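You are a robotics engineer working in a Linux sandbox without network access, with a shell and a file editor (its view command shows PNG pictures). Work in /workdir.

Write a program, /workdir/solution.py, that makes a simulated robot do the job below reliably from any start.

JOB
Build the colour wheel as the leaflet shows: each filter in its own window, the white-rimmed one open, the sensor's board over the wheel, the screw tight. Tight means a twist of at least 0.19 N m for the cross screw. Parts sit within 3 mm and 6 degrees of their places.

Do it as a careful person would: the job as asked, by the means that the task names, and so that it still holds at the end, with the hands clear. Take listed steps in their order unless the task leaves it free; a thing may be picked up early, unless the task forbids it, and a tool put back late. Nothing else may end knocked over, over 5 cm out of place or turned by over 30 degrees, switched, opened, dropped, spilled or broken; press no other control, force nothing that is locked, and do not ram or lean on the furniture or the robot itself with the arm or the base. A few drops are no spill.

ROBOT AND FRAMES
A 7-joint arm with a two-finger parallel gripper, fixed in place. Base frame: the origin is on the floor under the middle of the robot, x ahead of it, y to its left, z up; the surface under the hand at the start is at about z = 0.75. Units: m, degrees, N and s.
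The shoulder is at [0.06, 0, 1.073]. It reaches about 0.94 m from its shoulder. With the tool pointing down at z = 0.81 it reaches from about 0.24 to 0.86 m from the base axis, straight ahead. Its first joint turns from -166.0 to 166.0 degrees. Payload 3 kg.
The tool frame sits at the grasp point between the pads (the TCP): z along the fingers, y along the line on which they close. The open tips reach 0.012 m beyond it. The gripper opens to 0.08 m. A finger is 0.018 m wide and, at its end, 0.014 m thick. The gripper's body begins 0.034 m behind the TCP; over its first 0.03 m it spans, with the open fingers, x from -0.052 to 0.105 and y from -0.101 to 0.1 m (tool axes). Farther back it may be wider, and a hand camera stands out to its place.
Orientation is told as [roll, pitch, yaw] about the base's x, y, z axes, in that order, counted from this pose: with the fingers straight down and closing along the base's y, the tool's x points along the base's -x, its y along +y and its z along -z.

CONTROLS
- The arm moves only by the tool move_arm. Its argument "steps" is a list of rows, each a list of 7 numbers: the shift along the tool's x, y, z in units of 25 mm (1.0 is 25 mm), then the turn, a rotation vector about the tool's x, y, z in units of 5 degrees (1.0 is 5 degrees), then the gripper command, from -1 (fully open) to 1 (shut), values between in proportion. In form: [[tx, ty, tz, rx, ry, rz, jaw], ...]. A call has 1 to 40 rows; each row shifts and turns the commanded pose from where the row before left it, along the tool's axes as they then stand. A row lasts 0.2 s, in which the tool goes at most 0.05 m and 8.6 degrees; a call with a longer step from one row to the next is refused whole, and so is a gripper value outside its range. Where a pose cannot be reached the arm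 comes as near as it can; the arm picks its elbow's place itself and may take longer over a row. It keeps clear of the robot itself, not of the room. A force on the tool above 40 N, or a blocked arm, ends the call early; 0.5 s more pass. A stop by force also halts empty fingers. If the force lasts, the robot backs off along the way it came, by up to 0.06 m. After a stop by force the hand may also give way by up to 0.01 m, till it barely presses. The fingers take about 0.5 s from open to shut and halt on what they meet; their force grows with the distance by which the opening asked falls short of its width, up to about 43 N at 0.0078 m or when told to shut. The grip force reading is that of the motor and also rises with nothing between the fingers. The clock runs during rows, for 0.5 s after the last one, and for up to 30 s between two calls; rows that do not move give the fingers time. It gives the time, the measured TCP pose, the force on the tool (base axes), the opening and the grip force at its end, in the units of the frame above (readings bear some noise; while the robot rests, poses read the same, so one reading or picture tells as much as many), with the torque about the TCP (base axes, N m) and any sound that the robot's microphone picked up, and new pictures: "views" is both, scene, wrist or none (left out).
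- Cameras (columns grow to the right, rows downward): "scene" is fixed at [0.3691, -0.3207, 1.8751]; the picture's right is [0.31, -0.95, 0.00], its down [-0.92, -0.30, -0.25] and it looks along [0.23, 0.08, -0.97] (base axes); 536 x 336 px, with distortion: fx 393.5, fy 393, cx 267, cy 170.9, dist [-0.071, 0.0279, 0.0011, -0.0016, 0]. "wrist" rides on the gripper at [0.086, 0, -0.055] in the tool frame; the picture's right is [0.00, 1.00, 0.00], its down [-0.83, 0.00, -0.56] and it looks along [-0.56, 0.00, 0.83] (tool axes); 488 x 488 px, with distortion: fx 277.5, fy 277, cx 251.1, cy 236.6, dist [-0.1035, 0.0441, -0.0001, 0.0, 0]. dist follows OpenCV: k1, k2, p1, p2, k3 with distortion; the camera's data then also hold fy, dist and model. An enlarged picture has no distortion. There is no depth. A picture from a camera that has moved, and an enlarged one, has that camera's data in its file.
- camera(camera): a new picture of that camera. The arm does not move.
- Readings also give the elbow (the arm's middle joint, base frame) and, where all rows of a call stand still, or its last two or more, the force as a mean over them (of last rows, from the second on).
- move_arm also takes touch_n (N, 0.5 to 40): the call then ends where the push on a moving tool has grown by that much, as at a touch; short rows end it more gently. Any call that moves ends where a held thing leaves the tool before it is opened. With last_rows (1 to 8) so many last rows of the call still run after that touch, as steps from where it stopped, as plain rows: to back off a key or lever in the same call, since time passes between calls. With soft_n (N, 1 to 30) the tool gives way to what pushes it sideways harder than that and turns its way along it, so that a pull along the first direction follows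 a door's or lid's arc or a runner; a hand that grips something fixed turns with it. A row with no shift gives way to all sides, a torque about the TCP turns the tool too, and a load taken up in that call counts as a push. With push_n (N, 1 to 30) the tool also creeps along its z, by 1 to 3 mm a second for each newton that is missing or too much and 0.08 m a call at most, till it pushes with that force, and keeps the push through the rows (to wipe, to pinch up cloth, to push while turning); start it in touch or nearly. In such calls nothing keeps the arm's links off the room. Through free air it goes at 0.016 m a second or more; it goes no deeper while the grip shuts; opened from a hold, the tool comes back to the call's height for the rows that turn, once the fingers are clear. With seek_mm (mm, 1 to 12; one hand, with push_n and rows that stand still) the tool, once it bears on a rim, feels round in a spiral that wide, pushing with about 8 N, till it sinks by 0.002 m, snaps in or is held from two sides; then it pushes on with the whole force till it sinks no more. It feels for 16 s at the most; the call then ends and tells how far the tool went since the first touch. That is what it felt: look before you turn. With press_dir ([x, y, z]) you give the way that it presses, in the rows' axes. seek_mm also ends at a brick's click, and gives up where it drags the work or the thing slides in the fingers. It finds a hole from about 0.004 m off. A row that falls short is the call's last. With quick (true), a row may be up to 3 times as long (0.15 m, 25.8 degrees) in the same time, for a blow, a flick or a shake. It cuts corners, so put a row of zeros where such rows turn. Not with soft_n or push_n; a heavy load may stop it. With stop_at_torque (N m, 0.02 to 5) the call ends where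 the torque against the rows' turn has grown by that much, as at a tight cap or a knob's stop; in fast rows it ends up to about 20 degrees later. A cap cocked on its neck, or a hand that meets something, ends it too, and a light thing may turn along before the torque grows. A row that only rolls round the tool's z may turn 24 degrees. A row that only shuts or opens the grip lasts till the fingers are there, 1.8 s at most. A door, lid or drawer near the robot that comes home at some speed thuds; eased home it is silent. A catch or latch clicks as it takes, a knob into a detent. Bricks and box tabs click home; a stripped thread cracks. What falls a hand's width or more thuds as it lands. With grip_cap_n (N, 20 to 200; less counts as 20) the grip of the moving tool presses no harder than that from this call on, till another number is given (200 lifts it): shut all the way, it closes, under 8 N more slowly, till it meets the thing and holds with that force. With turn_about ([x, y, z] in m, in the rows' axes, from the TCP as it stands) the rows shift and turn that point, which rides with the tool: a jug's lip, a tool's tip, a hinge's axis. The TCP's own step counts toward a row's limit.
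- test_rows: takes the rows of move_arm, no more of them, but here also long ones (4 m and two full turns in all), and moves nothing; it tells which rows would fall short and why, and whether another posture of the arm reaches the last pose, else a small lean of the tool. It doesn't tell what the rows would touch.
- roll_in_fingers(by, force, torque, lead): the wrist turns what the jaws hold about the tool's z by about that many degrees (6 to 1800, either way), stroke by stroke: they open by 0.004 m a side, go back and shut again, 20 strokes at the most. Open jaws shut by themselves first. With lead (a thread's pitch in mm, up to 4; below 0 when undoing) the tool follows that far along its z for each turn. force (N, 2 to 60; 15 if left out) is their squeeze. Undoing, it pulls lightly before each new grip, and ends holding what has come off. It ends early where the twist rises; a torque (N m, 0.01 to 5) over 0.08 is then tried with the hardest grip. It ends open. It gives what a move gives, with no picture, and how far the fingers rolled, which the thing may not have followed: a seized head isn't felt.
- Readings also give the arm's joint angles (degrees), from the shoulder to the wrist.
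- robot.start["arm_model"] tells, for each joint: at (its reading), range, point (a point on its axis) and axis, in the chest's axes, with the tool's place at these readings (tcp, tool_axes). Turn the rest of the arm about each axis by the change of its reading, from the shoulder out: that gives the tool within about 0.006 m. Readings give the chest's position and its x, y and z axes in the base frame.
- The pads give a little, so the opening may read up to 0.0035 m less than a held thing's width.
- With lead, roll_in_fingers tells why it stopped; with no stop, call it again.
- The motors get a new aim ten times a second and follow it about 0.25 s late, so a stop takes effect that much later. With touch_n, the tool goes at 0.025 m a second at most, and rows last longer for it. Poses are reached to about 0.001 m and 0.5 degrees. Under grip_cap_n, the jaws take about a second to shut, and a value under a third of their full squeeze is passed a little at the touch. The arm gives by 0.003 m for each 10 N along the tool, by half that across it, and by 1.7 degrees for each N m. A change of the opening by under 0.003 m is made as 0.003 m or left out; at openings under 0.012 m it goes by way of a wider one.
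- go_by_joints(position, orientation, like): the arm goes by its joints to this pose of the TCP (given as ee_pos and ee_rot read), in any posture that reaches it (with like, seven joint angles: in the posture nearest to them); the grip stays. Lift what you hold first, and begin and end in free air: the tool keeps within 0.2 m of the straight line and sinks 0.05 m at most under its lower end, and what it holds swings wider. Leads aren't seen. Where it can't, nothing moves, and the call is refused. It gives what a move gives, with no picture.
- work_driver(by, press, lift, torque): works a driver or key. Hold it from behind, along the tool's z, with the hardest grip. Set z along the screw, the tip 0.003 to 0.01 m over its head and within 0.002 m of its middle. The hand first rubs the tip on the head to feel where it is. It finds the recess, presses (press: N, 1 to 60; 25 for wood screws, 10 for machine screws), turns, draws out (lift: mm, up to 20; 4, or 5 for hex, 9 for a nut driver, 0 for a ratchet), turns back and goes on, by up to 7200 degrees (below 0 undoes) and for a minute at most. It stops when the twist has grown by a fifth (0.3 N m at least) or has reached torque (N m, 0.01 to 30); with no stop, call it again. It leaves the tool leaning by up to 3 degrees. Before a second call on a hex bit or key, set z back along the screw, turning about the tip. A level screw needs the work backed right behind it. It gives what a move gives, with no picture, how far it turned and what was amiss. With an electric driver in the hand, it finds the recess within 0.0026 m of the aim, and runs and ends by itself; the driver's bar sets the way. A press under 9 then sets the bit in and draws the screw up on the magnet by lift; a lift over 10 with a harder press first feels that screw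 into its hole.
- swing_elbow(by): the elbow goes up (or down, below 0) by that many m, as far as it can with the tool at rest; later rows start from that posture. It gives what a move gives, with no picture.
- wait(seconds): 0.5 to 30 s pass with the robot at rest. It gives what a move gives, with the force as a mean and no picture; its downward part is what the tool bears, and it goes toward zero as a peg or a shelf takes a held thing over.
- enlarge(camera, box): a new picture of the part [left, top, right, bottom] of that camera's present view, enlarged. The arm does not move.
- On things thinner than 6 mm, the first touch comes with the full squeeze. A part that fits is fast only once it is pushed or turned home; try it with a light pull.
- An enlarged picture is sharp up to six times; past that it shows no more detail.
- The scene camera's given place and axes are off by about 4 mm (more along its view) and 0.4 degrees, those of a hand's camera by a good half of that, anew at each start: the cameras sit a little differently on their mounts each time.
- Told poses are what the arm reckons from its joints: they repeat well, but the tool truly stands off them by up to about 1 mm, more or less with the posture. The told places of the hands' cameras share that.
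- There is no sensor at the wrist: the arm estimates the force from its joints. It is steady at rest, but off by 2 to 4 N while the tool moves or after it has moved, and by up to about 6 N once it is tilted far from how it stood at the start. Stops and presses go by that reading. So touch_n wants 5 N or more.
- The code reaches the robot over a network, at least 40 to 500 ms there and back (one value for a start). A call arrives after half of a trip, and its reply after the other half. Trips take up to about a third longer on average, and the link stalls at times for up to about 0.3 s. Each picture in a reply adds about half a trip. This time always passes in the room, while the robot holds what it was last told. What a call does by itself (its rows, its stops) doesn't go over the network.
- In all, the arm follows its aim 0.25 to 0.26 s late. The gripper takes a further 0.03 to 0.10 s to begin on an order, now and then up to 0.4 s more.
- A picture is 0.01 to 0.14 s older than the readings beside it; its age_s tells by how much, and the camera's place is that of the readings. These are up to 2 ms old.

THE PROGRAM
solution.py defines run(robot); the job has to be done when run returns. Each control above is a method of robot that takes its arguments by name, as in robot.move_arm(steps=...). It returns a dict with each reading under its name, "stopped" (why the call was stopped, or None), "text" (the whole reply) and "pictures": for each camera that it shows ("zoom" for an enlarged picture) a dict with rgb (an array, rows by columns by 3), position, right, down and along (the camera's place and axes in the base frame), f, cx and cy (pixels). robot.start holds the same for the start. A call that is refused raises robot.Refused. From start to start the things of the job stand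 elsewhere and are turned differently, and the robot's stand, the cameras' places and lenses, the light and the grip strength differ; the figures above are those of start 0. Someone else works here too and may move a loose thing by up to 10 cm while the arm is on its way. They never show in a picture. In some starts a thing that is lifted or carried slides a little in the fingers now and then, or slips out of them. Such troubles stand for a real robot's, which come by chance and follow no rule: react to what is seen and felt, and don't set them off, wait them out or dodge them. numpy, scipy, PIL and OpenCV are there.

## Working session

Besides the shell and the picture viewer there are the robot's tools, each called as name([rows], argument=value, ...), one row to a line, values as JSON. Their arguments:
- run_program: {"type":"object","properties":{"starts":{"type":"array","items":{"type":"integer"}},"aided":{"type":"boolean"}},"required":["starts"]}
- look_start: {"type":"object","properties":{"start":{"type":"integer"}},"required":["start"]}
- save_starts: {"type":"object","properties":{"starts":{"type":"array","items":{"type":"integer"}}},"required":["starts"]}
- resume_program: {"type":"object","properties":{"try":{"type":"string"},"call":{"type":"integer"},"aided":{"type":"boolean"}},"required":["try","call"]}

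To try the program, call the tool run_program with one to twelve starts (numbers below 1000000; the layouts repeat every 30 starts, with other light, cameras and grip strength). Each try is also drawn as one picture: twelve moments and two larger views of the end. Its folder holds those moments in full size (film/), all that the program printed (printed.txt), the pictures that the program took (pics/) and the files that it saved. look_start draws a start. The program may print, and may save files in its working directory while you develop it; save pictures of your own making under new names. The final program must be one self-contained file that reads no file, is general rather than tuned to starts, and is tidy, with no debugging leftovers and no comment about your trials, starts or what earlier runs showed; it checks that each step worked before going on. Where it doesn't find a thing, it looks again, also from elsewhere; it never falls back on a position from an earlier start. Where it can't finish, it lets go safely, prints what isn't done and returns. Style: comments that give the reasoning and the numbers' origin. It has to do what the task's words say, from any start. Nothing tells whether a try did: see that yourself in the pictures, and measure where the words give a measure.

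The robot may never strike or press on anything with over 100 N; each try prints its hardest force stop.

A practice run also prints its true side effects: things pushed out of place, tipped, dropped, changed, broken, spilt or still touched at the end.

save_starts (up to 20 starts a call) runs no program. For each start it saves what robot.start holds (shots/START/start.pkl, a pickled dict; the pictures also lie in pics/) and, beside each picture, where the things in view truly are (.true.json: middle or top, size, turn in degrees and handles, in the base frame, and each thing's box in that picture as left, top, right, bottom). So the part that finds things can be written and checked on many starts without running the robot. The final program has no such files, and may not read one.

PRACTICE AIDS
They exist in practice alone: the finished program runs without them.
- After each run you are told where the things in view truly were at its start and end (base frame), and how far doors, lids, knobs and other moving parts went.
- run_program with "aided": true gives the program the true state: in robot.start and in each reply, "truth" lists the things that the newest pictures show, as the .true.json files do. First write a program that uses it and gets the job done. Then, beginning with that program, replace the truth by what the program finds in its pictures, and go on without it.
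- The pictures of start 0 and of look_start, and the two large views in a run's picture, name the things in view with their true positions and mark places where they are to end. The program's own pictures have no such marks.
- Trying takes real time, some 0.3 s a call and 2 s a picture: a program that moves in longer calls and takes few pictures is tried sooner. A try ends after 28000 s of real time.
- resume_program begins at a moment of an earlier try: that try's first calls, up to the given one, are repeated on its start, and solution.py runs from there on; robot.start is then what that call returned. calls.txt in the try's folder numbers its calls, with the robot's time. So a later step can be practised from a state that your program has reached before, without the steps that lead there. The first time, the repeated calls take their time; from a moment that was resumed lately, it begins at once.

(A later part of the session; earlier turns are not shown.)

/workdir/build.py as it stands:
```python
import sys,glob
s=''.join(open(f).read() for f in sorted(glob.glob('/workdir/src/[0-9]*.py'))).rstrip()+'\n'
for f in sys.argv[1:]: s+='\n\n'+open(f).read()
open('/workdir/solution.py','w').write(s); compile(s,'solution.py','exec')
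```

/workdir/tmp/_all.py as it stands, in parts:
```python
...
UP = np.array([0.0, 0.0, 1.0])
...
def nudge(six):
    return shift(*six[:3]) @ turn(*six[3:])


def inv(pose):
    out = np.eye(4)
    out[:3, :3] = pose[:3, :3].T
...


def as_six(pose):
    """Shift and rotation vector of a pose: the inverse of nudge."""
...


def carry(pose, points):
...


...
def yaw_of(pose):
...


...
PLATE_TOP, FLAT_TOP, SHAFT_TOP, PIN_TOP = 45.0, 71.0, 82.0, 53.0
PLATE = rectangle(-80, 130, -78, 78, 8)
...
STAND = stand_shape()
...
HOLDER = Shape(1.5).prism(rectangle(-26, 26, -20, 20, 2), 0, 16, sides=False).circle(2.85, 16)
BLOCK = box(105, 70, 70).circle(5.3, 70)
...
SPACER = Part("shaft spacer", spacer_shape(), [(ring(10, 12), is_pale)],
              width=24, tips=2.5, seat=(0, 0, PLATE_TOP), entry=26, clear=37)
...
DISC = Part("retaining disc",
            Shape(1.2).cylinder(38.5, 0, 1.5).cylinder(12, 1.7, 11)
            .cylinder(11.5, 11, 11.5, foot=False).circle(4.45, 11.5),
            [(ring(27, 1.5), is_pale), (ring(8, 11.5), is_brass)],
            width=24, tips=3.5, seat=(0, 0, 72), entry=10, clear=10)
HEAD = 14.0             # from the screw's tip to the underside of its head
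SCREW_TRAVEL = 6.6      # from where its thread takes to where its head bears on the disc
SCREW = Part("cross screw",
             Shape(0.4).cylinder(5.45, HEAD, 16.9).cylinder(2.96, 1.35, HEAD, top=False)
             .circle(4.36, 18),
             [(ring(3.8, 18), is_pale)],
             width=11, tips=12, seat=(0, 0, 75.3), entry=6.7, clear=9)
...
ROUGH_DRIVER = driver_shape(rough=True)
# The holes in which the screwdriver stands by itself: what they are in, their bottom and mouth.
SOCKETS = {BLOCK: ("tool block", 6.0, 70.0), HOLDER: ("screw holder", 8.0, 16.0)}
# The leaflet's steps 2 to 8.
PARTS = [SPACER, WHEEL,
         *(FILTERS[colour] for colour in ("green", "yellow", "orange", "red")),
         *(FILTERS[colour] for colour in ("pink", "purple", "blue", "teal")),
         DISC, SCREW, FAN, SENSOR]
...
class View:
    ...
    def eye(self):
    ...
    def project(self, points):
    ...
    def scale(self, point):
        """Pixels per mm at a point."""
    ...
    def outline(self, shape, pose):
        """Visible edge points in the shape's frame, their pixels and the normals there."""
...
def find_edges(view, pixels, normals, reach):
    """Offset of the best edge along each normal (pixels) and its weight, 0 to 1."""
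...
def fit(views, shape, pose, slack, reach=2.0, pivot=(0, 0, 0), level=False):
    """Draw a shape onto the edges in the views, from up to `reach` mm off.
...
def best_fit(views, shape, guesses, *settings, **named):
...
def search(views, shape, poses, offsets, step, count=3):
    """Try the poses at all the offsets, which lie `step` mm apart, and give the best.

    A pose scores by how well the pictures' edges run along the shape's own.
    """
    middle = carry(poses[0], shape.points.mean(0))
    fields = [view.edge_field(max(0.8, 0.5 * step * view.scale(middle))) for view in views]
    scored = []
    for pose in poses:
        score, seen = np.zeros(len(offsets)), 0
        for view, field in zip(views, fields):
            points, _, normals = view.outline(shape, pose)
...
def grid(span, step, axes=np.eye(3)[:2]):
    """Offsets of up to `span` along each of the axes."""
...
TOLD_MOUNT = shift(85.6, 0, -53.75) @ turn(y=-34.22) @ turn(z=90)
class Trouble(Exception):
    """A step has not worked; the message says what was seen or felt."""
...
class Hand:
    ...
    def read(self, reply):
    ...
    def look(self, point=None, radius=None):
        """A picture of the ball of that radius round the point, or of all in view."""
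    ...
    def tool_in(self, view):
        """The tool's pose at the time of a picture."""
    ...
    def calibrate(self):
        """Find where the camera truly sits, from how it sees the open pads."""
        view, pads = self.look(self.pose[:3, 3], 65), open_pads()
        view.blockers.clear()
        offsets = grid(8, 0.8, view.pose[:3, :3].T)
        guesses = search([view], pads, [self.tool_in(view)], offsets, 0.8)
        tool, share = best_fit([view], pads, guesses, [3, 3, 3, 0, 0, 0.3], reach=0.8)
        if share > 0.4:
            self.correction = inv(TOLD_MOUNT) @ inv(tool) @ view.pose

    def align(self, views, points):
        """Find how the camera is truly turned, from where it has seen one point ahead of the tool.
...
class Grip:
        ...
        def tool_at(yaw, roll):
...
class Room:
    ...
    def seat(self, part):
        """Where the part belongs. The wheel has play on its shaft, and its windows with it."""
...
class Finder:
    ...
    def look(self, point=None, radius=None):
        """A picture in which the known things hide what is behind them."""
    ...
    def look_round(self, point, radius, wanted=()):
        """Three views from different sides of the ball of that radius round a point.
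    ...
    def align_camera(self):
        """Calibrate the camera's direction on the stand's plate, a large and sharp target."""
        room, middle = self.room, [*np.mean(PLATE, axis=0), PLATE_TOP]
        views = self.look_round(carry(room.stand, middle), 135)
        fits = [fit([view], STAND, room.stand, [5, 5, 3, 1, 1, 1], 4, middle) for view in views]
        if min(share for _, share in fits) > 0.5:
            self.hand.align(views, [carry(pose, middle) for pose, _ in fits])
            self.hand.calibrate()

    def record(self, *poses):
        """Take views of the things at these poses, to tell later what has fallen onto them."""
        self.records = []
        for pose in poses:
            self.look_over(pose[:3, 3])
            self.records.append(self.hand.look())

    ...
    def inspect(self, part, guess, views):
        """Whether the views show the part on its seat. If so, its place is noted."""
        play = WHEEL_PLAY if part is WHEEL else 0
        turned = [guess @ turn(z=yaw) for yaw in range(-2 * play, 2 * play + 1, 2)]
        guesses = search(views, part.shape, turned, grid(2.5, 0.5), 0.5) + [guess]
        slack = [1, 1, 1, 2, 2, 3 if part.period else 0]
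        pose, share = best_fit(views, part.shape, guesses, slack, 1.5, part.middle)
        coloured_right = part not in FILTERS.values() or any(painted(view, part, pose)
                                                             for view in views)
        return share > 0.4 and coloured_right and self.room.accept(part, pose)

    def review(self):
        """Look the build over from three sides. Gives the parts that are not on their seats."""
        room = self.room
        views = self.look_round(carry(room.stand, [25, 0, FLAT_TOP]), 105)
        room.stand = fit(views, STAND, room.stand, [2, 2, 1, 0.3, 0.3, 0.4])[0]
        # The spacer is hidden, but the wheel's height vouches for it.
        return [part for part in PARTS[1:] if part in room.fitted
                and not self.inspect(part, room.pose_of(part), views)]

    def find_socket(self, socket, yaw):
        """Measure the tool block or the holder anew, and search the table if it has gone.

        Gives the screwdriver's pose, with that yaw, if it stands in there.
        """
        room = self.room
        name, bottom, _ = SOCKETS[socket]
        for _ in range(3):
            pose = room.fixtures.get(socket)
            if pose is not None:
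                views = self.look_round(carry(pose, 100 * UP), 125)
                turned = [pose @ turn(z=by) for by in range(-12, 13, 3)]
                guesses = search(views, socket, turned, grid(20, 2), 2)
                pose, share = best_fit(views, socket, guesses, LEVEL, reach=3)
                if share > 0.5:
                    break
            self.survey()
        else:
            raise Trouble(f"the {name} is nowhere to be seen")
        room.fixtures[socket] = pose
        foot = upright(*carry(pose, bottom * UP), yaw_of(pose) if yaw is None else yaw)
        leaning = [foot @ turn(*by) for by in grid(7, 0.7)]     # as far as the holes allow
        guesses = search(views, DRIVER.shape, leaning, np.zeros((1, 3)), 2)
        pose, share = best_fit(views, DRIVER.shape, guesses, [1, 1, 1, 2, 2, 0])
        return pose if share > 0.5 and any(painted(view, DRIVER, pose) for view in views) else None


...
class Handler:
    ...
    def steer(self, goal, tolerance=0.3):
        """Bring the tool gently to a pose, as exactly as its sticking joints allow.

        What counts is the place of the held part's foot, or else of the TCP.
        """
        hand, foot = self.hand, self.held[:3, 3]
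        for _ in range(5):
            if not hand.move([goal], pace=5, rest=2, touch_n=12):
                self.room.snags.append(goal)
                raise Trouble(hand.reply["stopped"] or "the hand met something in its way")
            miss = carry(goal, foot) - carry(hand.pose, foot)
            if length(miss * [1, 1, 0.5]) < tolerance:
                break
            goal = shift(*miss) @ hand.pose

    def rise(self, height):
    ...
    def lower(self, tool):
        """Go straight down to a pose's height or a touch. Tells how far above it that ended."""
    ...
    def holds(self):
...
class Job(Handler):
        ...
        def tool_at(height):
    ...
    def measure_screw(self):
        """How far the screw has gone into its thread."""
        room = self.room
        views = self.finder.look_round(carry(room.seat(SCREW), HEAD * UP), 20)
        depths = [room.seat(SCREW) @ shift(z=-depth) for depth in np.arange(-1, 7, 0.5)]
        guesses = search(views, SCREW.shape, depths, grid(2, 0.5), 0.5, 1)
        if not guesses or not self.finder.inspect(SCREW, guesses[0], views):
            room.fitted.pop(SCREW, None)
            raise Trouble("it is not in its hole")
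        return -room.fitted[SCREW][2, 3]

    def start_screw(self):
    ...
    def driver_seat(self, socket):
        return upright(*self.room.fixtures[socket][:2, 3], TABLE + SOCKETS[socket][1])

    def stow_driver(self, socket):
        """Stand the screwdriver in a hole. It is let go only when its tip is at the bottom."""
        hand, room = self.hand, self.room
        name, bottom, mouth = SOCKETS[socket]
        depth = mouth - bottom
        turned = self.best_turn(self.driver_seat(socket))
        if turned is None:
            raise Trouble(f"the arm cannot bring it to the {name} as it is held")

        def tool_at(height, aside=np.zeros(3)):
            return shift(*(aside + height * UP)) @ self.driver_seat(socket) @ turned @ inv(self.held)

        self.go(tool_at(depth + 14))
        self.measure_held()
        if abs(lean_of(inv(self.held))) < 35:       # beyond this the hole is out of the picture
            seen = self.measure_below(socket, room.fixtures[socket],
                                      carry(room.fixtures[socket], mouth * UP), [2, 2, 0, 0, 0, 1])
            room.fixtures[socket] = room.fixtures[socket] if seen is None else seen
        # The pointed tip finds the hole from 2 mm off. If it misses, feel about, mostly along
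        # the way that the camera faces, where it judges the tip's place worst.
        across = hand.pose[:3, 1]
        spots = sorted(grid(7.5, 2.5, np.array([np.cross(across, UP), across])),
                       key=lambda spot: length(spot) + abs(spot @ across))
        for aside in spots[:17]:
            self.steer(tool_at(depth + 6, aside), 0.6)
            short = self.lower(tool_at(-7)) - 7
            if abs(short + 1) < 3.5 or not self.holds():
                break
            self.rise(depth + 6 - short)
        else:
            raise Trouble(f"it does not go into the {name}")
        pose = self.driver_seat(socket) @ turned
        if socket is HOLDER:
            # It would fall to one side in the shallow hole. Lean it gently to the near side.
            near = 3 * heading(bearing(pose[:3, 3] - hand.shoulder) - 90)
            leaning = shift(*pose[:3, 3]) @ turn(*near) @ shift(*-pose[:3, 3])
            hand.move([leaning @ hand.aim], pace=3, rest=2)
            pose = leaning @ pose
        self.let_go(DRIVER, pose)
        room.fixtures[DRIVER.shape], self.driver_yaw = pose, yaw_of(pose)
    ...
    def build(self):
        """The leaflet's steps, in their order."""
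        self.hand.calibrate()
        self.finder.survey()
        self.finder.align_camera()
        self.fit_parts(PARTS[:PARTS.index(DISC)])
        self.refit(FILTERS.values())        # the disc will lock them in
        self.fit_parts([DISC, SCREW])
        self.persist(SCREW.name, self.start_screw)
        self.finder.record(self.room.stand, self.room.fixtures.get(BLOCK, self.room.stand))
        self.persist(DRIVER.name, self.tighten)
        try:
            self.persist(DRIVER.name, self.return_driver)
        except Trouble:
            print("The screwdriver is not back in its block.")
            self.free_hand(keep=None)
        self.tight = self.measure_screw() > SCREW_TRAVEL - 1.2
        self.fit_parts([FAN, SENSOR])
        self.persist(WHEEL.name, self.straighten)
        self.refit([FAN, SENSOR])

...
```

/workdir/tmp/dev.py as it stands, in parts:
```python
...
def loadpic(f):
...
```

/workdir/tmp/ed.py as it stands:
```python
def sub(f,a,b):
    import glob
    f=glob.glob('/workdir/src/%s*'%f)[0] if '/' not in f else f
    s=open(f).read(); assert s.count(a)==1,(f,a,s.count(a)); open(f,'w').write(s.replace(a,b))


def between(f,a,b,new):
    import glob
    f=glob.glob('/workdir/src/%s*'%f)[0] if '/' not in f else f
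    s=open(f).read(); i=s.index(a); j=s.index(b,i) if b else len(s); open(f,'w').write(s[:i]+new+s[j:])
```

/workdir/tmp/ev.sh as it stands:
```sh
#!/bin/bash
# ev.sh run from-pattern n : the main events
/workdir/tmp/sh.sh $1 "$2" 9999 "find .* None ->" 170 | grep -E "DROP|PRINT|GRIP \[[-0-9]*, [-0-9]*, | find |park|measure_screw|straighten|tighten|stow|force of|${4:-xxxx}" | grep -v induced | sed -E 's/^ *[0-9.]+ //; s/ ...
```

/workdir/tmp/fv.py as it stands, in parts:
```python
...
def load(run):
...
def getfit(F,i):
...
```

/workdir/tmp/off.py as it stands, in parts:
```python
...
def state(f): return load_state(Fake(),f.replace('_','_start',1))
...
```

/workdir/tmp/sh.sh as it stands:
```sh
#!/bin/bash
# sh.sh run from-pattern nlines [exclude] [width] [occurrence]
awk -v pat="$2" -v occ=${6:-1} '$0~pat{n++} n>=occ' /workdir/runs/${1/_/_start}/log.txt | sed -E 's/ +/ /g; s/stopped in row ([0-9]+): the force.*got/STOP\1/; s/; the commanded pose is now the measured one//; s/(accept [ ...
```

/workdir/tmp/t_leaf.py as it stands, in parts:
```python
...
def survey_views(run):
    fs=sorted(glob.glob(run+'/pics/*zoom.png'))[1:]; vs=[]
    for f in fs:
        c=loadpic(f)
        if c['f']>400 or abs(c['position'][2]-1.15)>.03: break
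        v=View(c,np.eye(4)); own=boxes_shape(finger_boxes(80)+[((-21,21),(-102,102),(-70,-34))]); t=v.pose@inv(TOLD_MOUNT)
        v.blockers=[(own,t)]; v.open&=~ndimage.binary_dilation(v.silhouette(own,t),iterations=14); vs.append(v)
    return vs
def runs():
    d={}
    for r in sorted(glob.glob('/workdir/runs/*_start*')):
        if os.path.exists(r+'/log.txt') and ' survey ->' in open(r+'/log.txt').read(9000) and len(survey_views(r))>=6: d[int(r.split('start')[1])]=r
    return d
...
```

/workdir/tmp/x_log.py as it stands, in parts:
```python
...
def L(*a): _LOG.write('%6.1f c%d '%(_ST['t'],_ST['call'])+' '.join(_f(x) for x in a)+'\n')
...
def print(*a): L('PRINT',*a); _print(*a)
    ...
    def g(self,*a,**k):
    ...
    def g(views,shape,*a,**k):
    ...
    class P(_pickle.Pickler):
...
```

View /workdir/tmp/a.png

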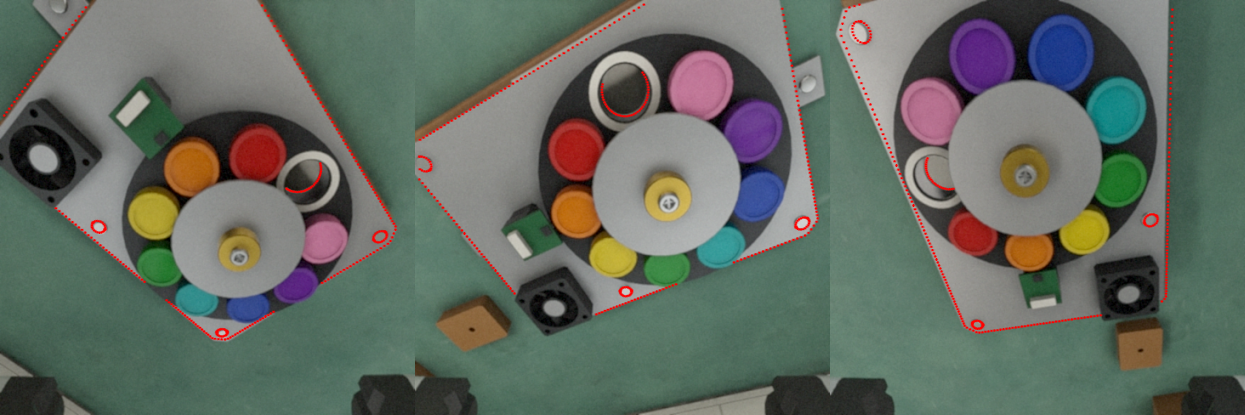

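```bash
cd /workdir; cat > tmp/t_bun.py <<'EOF'
from off import *
from scipy.optimize import least_squares
def bundle(vs,pose,extra=()):
    base=[v.pose.copy() for v in vs]; x=np.zeros(12)
    for mm in (2,1,.7,.5):
        obs=[]
        for v,b in zip(vs,base):
            v.pose=b@nudge(x[:6]); P=pose@nudge(x[6:]); pts,px,n=v.outline(STAND,P); g,w=find_edges(v,px,n,max(2,mm*v.scale(P[:3,3]))); obs.append((pts,px+g[:,None]*n,n,w))
        def res(x):
            r=[]
            for v,b,(pts,px,n,w) in zip(vs,base,obs):
                v.pose=b@nudge(x[:6]); r.append(((v.project(carry(pose@nudge(x[6:]),pts))-px)*n).sum(1)*np.sqrt(w))
            return np.concatenate(r+[x[:3]/3,x[3:6]/.3])
        x=least_squares(res,x,loss='cauchy',f_scale=.5).x
    return x,np.median(abs(res(x)))
if __name__=='__main__':
 for run in sys.argv[1:]:
  F=load(run); I=[i for i,f in enumerate(F) if f[4]=='review']; vs,_,pose,_,_=getfit(F,I[0])
  J=[i for i,f in enumerate(F) if f[4]=='measure_below' and f[1]=='STAND']
  vs+=[getfit(F,j)[0][0] for j in (J[0],J[-1],J[-2])]
  c=inv(vs[0].told)@vs[0].pose; x,r=bundle(vs,pose); c2=c@nudge(x[:6])
  v,sh,tool,s,_=getfit(F,[i for i,f in enumerate(F) if f[4]=='calibrate'][1]); v=v[0]; t0=v.told@inv(TOLD_MOUNT); t1=v.told@c2@inv(v.pose)@tool; v.pose=v.told@c2
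  t1,s=fit([v],sh,t1,[3,3,3,2,0,2],.8)
  print(run,as_six(c),as_six(c2),'yaw %.2f r %.2f'%(yaw_of(pose@nudge(x[6:])),r),'pads',as_six(inv(t0)@t1),'%.2f'%s)
EOF
cd tmp; python3 t_bun.py 040_{82,63,65,60,62,81,86,89}
```

```text
040_82 [ 1.13  2.17 10.65 -0.34 -0.36  0.49] [ 0.09 14.76 -7.2   0.03  0.28 -0.02] yaw -89.89 r 0.30 pads [ -0.08   0.74 -21.38   0.36   0.37   0.27] 0.99
040_63 [ 0.57  1.92 -2.83 -0.14  0.2  -0.02] [ 0.68  0.92 -1.02 -0.08  0.22 -0.05] yaw -90.03 r 0.27 pads [-0.14  0.19  2.15  0.04  0.06  0.05] 0.95
040_65 [ 0.61  0.29  1.36  0.1   0.17 -0.27] [ 0.91 -7.39 12.43  0.1   0.1  -0.34] yaw -90.01 r 0.19 pads [ 0.12  0.26 13.48  0.13  0.    0.04] 0.99
040_60 [-1.25 -2.06  1.52 -0.23  0.11 -0.16] [ -0.68 -13.71  19.27  -0.15  -0.04  -0.13] yaw -90.02 r 0.24 pads [-0.28  0.28 21.36  0.07  0.08  0.05] 0.96
040_62 [2.56 0.95 1.27 0.13 0.15 0.13] [ 2.48 -1.72  5.08  0.08  0.16  0.14] yaw -90.18 r 0.28 pads [ 0.    0.19  4.59  0.29 -0.04  0.53] 0.99
040_81 [ 2.22 -0.22 -0.5  -0.    0.15 -0.04] [  3.13  10.92 -17.01   0.01  -0.3    0.68] yaw -45.80 r 0.29 pads [  0.14  -0.38 -19.9   -0.12   0.01   0.74] 0.91
040_86 [-0.25  1.55  2.16  0.06  0.03 -0.06] [ 0.43  1.8   1.94  0.1  -0.15 -0.19] yaw -45.08 r 0.24 pads [-0.03  0.45 -0.25  0.18  0.04 -0.07] 0.90
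040_89 [ 0.72  1.46 -1.06 -0.05  0.07  0.11] [ 1.    0.68  0.2  -0.04 -0.02  0.17] yaw -44.77 r 0.31 pads [-0.05  0.07  1.5   0.02  0.01  0.09] 0.92
```

```bash
cd /workdir/tmp; cat > /tmp/e.py <<'EOF'
import sys; sys.path.insert(0,'/workdir/tmp')
from ed import *
sub('50','''        offsets = grid(8, 0.8, view.pose[:3, :3].T)
        guesses = search([view], pads, [self.tool_in(view)], offsets, 0.8)
''','''        # It is off by some 2 mm across its view, and by twice that along it.
        offsets = grid(8, 0.8, (view.pose[:3, :3] * [1, 1, 2]).T)
        guesses = search([view], pads, [self.tool_in(view)], offsets, 0.8)
''')
between('80','        room, middle = self.room, [*np.mean(PLATE','    def record','''        hand, stand, middle = self.hand, self.room.stand, [*np.mean(PLATE, axis=0), PLATE_TOP]
        views = self.look_round(carry(stand, middle), 135)
        for _ in range(2):      # its place and its direction are each found given the other
            hand.calibrate()
            for view in views:
                view.pose = view.told @ hand.correction
            fits = [fit([view], STAND, stand, [5, 5, 3, 1, 1, 1], 4, middle) for view in views]
            if min(share for _, share in fits) > 0.5:
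                hand.align(views, [carry(pose, middle) for pose, _ in fits])

''')
EOF
python3 /tmp/e.py; cat > t_al.py <<'EOF'
from off import *
from t_leaf import survey_views
for run in sys.argv[1:]:
    d='/workdir/runs/'+run.replace('_','_start'); f=sorted(glob.glob(d+'/state_*'),key=lambda f:int(f.split('_')[-1][:-4]))[0]
    job=state(f[14:].replace('_start','_')); h=job.hand; old=h.correction; h.correction=np.eye(4)
    P=[loadpic(f) for f in sorted(glob.glob(d+'/pics/*zoom.png'))[:20]]; n=len(survey_views(d)); q=[P[0]]+P[n+1:n+4]+[P[n+4]]*3
    h.robot.enlarge=lambda **k:{'pictures':{'zoom':q.pop(0)}}
    h.calibrate(); c0=h.correction; job.finder.look_round=lambda *a:[job.finder.look() for _ in range(3)]; job.finder.align_camera()
    F=load(run); out=[]
    for i in [i for i,f in enumerate(F) if f[4]=='review'][::2]:
        vs,sh,pose,s,_=getfit(F,i)
        for v in vs: v.pose=v.told@h.correction
        p,s2=fit(vs,sh,pose,[2,2,1,.3,.3,.4]); out.append('%.2f>%.2f'%(s,s2))
    print(run,as_six(c0)[:3],as_six(h.correction),*out,'z %.1f yaw %.2f'%(p[2,3],yaw_of(p)))
EOF
python3 t_al.py 040_{82,63,65,60,62,81,86,89}
```

```text
040_82 [ 0.94  2.63 10.48] [ 0.3   2.58 10.46 -0.04  0.04  0.35] 0.63>0.87 0.68>0.94 0.64>0.92 z 750.4 yaw -90.29
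040_63 [ 0.98  2.12 -2.92] [ 0.58  1.92 -2.84 -0.13  0.21  0.01] 0.93>0.93 0.94>0.94 z 750.9 yaw -90.11
040_65 [0.59 0.14 1.43] [ 0.65  0.28  1.37  0.1   0.15 -0.26] 0.92>0.92 0.96>0.95 z 750.1 yaw -90.00
040_60 [-1.22 -1.63  1.53] [-1.28 -2.14  1.56 -0.28  0.13 -0.16] 0.88>0.88 0.92>0.89 0.91>0.92 z 750.9 yaw -89.96
040_62 [3.2  0.79 1.43] [2.55 0.91 1.28 0.1  0.17 0.17] 0.94>0.93 0.96>0.97 0.96>0.97 z 750.4 yaw -90.14
040_81 [ 2.58 -0.18 -0.46] [ 2.24 -0.23 -0.49 -0.01  0.15 -0.03] 0.92>0.91 z 750.6 yaw -44.97
040_86 [-0.32  1.49  2.24] [-0.19  1.52  2.17  0.04  0.   -0.06] 0.91>0.91 0.96>0.96 0.97>0.96 z 751.0 yaw -45.11
040_89 [ 1.2   1.58 -1.09] [ 0.68  1.45 -1.06 -0.06  0.1   0.12] 0.90>0.90 0.95>0.95 0.95>0.95 z 749.6 yaw -44.68
```

```bash
cd /workdir; tmp/sh.sh 040_63 ">>> install cooling" 9999 "xxx" 150 | grep -E " find |GRIP|measure_held ->|lower|park|measure_below|PRINT" | sed -E 's/^ *[0-9.]+ //; s/(\.[0-9])[0-9]/\1/g' | cut -c1-100 | head -22; echo;  tmp/ev.sh 040_86 ">>> install cross" 16 "test.*short" | cut -c1-130
```

```text
c475 find cooling fan None -> [498.1 689.3 750.0 0.0 0.0 47.9]
c476 choose_grip ,,, -> GRIP [0, 8] twist -54.6 spare 9.5 clear 26.0
c483 measure_held -> None [-2.1 0.0 -15.7 0.0 7.6 -0.0] gap 40.8
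c486 measure_held -> None [-2.0 0.0 -15.7 0.1 7.6 0.0] gap 40.8
c488 fit#153 measure_below STAND 0.9 [675.4 301.2 750.6 0.1 0.0 -89.9]
c495 lower -> 8.6
c497 measure_held -> None [-2.0 0.0 -15.7 0.1 7.6 0.0] gap 40.8
c499 fit#155 measure_below STAND 0.9 [675.2 301.2 750.6 0.1 0.0 -89.9]
c506 lower -> 8.1
c508 measure_held -> None [-2.0 0.0 -15.7 0.1 7.5 0.0] gap 40.8
c510 fit#157 measure_below STAND 0.8 [675.3 301.4 750.4 0.1 0.0 -89.9]
c517 lower -> 9.5
c519 measure_held -> None [-2.0 0.0 -15.7 0.1 7.5 0.0] gap 40.8
c521 fit#159 measure_below STAND 0.9 [675.1 301.0 750.8 0.1 0.0 -89.9]
c528 lower -> 8.1
c529 PRINT cooling fan: it catches 8 mm above its seat
c533 lower -> 2.5
c535 park -> None
c543 find cooling fan (618.5 39.3 757.6) -> [619.8 39.0 750.8 -0.0 0.0 70.8]
c544 choose_grip ,,, -> GRIP [0, 0] twist 21.9 spare 235.7 clear 26.0
c551 measure_held -> None [0.0 0.0 -15.0 0.0 -0.1 -0.0] gap 40.8
c554 measure_held -> None [0.1 0.0 -15.1 0.0 -0.2 -0.0] gap 40.8

c398 test 'row 2, 3, 4, 5, 6 (row 2: the arm is stretched; short by 0.03 m and 16.0 degrees; another posture would fall short: row
c399 test 'row 2, 3, 4, 5, 6 (row 2: the arm is stretched; short by 0.03 m and 16.0 degrees; another posture would fall short: row
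c400 test 'row 1, 2, 3, 4, 5, 6, 7 (row 1: the arm is stretched; short by 0.05 m and 2.0 degrees; another pos would fall short: ro
c401 test 'row 1, 2, 3, 4, 5, 6, 7 (row 1: the arm is stretched; short by 0.04 m and 1.0 degrees; another pos would fall short: ro
c402 test 'row 1, 2, 3, 4, 5, 6 (row 1: the arm is stretched; short by 0.04 m and 1.0 degrees; another postur would fall short: ro
c403 test 'row 1, 2, 3, 4, 5, 6 (row 1: the arm is stretched; short by 0.04 m and 1.0 degrees; another postur would fall short: ro
c404 test 'row 2, 3, 4, 5, 6 (row 2: the arm is stretched; short by 0.07 m and 13.0 degrees; another posture would fall short: row
c405 test 'row 1, 2, 3, 4, 5, 6, 7, 8 (row 1: the arm is stretched; short by 0.06 m and 3.0 degrees; another would fall short: row
c406 test 'row 1, 2, 3, 4, 5, 6, 7, 8 (row 1: the arm is stretched; short by 0.06 m and 3.0 degrees; another would fall short: row
c407 test 'row 1, 2, 3, 4, 5, 6, 7, 8 (row 1: the arm is stretched; short by 0.06 m and 3.0 degrees; another would fall short: row
c407 PRINT cross screw: the hand cannot get at it
c426 test 'row 2, 3, 4, 5, 6 (row 2: the arm is stretched; short by 0.03 m and 15.0 degrees; another posture would fall short: row
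c427 test 'row 2, 3, 4, 5 (row 2: the arm is stretched; short by 0.09 m and 8.0 degrees; another posture of t would fall short: ro
c428 test 'row 2, 3, 4, 5 (row 2: the arm is stretched; short by 0.03 m and 15.0 degrees; another posture of would fall short: row
c429 test 'row 2, 3, 4, 5 (row 2: the arm is stretched; short by 0.02 m and 15.0 degrees; another posture of would fall short: row
c430 test 'row 2, 3, 4, 5 (row 2: the arm is stretched; short by 0.02 m and 15.0 degrees; another posture of would fall short: row
```

```bash
cd /workdir; cat > tmp/catch.sh <<'EOF'
#!/bin/bash
for d in "$@"; do awk -v n=${d#*runs/} '/>>>/{on=0} />>> install/{p=$5$6} />>> place/{on=1} on&&/ lower /{v=$NF; if(v>2.5){s=s" "substr(p,1,7)":"int(v+.5)}} END{if(s)print n,s}' $d/log.txt; done
EOF
chmod +x tmp/catch.sh; tmp/catch.sh runs/02[7-9]* runs/03[0-5]* runs/040*; tmp/sh.sh 040_63 "c488 " 40 xx 200| grep -B2 -m1 "lower" | cut -c1-150;  tmp/sh.sh 040_63 "c554 " 40 xx 200| grep -B2 -m1 "lower" | cut -c1-150; cd tmp; K=.8 python3 fv.py 040_63 152 153
```

```text
029_start9  crosssc:7 crosssc:7 cooling:9
031_start0  wheeldi:13 wheeldi:16 wheeldi:14 wheeldi:13
040_start63  cooling:9 cooling:8 cooling:10 cooling:8
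040_start65  wheeldi:10
040_start86  crosssc:3
1034.1 c494 steer -> None miss [-0.97 -0.01 0.06 -0.08 0.03 -0.00]
1035.7 c495 move 8 {'touch_n': 8} (725.9 197.8 819.7) (-0.1 -7.7 90.0) F (-1.6 1.5 3.6) gap 40.8 STOP5 J -4 46 22 94 -12 42 -69
1035.7 c495 lower -> 8.67
1138.2 c558 steer -> None miss [0.15 0.03 -0.19 -0.02 0.27 -0.14]
1140.5 c559 move 8 {'touch_n': 8} (725.6 196.9 811.1) (-0.2 0.1 90.2) F (0.2 0.8 1.2) gap 40.8 J -5 49 26 91 -27 47 -58
1140.5 c559 lower -> 0.79
```

View /workdir/tmp/a.png

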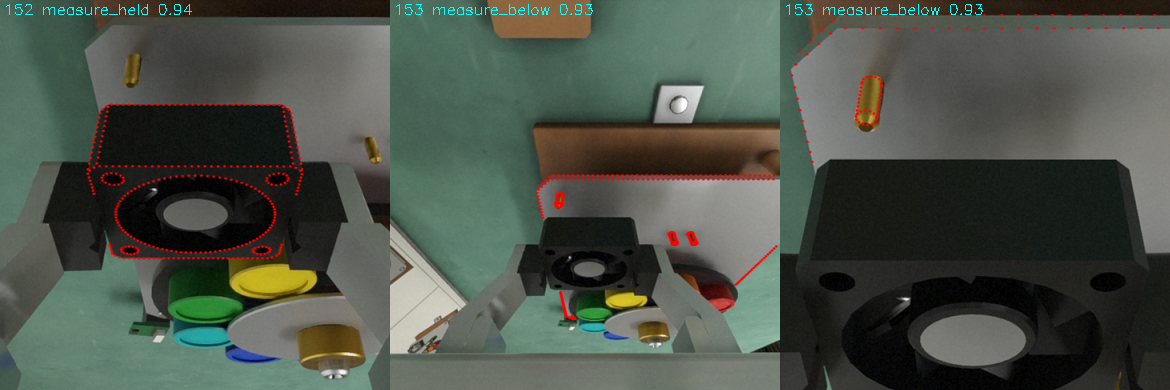

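```bash
cd /workdir; awk '/ c488 /{on=1} / c529 /{on=0} on' runs/040_start63/log.txt | sed -E 's/ +/ /g' | awk '/ move /{printf "%s %s %s;", $7,$8,$9} / steer /{print " goal",$4,$5,$6,"miss",$13,$14}' | cut -c1-200; cat > tmp/t_st.py <<'EOF'
import sys,glob,re,numpy as np
M=[];N=[]
for f in sum([glob.glob('/workdir/runs/%s*/log.txt'%a) for a in sys.argv[1:]],[]):
    n=0;on=False
    for l in open(f):
        if '>>>' in l: on='place' in l
        if ' move ' in l: n+=1
        elif ' steer ' in l: last=(n,np.hypot(*[float(x) for x in re.findall(r'\[(.*?)\]',l)[1].split()][:2])); n=0
        elif ' lower ' in l and on: N.append(last[0]); M.append(last[1]); n=0
        else: n=0
print('moves',np.bincount(N),'miss pct 50 90 97 100',np.percentile(M,[50,90,97,100]).round(2))
EOF
python3 tmp/t_st.py 040
```

```text
(725.5 196.6 825.2); goal [725.38 198.02 825.28 miss miss [0.56
(726.3 197.3 822.0);(726.4 197.3 821.9);(725.5 196.5 821.9);(725.5 196.5 821.9);(725.7 198.1 822.1); goal [725.39 198.03 821.78 miss [-0.97 -0.01
(725.9 197.8 819.7);830.5) (-0.1 -7.7;(724.9 197.2 825.6); goal [725.21 198.03 825.24 miss miss [-0.09
(725.6 197.6 822.5);(725.5 196.2 821.5);(725.7 197.5 822.6);(724.9 196.9 821.3);(725.5 197.0 821.9); goal [725.22 198.04 821.74 miss [0.15 0.02
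(725.6 196.8 819.1);831.1) (-0.5 -8.1;(725.6 197.9 825.4); goal [725.31 198.26 825.14 miss miss [-0.53
(726.4 198.5 822.0);(725.7 199.2 822.0);(725.0 198.6 822.0);(725.4 197.6 821.8);(725.8 199.1 821.8); goal [725.32 199.46 821.80 miss [-0.50 -0.18
(725.6 198.5 820.4);830.4) (-0.1 -7.8;(725.7 197.0 825.5); goal [725.10 197.90 825.53 miss miss [0.03
(724.9 196.2 822.6);(725.6 195.5 822.4);(725.7 195.6 821.5);(725.1 196.4 822.5);(725.6 195.7 822.4); goal [725.10 196.71 821.87 miss [0.07 -0.20
(725.7 196.7 819.4);
moves [ 0 23 12  8  4 68] miss pct 50 90 97 100 [0.34 0.68 0.95 1.18]
```

```bash
cd /workdir; cat > /tmp/e.py <<'EOF'
import sys; sys.path.insert(0,'/workdir/tmp')
from ed import *
sub('80','''        What counts is the place of the held part's foot, or else of the TCP.
        """
        hand, foot = self.hand, self.held[:3, 3]
        for _ in range(5):
''','''        What counts is the place of the held part's foot, or else of the TCP. Each correction
        scatters by up to 1 mm, so the demand is eased a little from one to the next.
        """
        hand, foot = self.hand, self.held[:3, 3]
        for easing in np.linspace(0, 0.5, 11):
''')
sub('80','''< tolerance:
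''','''< tolerance + easing:
''')
sub('80','''        # The spacer is hidden, but the wheel's height vouches for it.
        return [part for part in PARTS[1:] if part in room.fitted
''','''        # The wheel's height vouches for the hidden spacer, and the screw is measured close up.
        return [part for part in PARTS if part in room.fitted and part not in (SPACER, SCREW)
''')
sub('90','''        """How far the screw has gone into its thread."""
        room = self.room
        views = self.finder.look_round(carry(room.seat(SCREW), HEAD * UP), 20)
''','''        """How far the screw has gone into its thread, judged by its height above the disc."""
        room = self.room
        views = self.finder.look_round(carry(room.seat(SCREW), HEAD / 2 * UP), 22)
        disc, _ = fit(views, DISC.shape, room.seat(DISC), [1, 1, 1, 0, 0, 0], 1.5)
''')
sub('90','''        return -room.fitted[SCREW][2, 3]
''','''        return disc[2, 3] - room.seat(DISC)[2, 3] - room.fitted[SCREW][2, 3]
''')
sub('80','''        slack = [1, 1, 1, 2, 2, 3 if part.period else 0]
        pose, share = best_fit(views, part.shape, guesses, slack, 1.5, part.middle)
''','''        tilt = 0 if part is SCREW else 2    # its hole holds it upright
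        slack = [1, 1, 1, tilt, tilt, 3 if part.period else 0]
        pose, share = best_fit(views, part.shape, guesses, slack, 1.5, part.middle)
''')
between('90','        # The pointed tip finds the hole from 2 mm off.','        else:\n            raise Trouble(f"it does not go into','''        # If the tip misses, feel about. Each touch tells something of where the hole is. The
        # camera judges the tip's place to some 4 mm along the way it faces, and 2 mm across.
        spots = grid(8, 0.8)
        odds = np.exp(-((spots ** 2).sum(1) + 3 * (spots @ hand.pose[:3, 1]) ** 2) / (2 * 4 ** 2))
        apart = np.linalg.norm(spots[:, None] - spots, axis=2)
        tip_fits = apart < radius - 0.8
        all_fits = apart < radius - (SHANK if depth > BLADES else 0.8)
        for _ in range(16):
            best = (all_fits @ odds).argmax()
            self.steer(tool_at(depth + 6, spots[best]), 0.5)
            short = self.lower(tool_at(-7)) - 7
            if abs(short + 1) < 3.5 or not self.holds():
                break
            odds[all_fits[best] | (tip_fits[best] != (short < depth - 5))] *= 0.15
            self.rise(depth + 6 - short)
''')
sub('90','name, bottom, mouth = SOCKETS[socket]','name, radius, bottom, mouth = SOCKETS[socket]')
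sub('90','SOCKETS[socket][1]','SOCKETS[socket][2]')
sub('80','name, bottom, _ = SOCKETS[socket]','name, _, bottom, _ = SOCKETS[socket]')
sub('30','''# The holes in which the screwdriver stands by itself: what they are in, their bottom and mouth.
SOCKETS = {BLOCK: ("tool block", 6.0, 70.0), HOLDER: ("screw holder", 8.0, 16.0)}
''','''BLADES, SHANK = 10.0, 3.0       # the length of its pointed tip, and its radius behind that
# The holes in which it stands by itself: what they are in, their radius, bottom and mouth.
SOCKETS = {BLOCK: ("tool block", 4.7, 6.0, 70.0), HOLDER: ("screw holder", 2.8, 8.0, 16.0)}
''')
EOF
python3 /tmp/e.py; cat > /tmp/t.py <<'EOF'
import sys; sys.path.insert(0,'/workdir/tmp')
from off import *
for n in (60,62,63,65,81,82,86,89):
    run='040_%d'%n; d='/workdir/runs/040_start%d'%n; F=load(run); L=open(d+'/log.txt').read().split('\n'); out=[]
    for i,l in enumerate(L):
        if 'measure_screw ->' in l:
            c=int(l.split()[1][1:]); k=int(L[i-2].split('#')[1].split()[0])
            s=min(x for x in (int(f.split('_')[-1][:-4]) for f in glob.glob(d+'/state_*')) if x>=c)
            job=state(f'{run}/state_{s}.pkl'); job.finder.look_round=lambda *a:getfit(F,k)[0]
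            out.append('%s>%.2f'%(l.split()[-1],job.measure_screw()))
    print(n,*out,end=' | ')
EOF
python3 /tmp/t.py
```

```text
60 2.71>2.32 6.36>5.92 | 62 2.52>2.16 6.05>5.65 | 63 2.77>2.28 5.63>5.75 | 65 2.26>2.18 6.08>5.79 | 81 3.00>2.71 6.32>5.85 | 82 1.93>2.35 5.39>5.73 | 86 1.75>1.65 5.86>5.81 | 89 2.44>2.37 6.08>5.77 | 
```

```bash
cd /workdir; cat > /tmp/e.py <<'EOF'
import sys; sys.path.insert(0,'/workdir/tmp')
from ed import *
sub('30','SCREW_TRAVEL = 6.6 ','SCREW_TRAVEL = 5.8 ')
sub('90','SCREW_TRAVEL - 1.2','SCREW_TRAVEL - 0.7')
EOF
python3 /tmp/e.py; python3 build.py tmp/x_log.py
```

```text
(no output)
```

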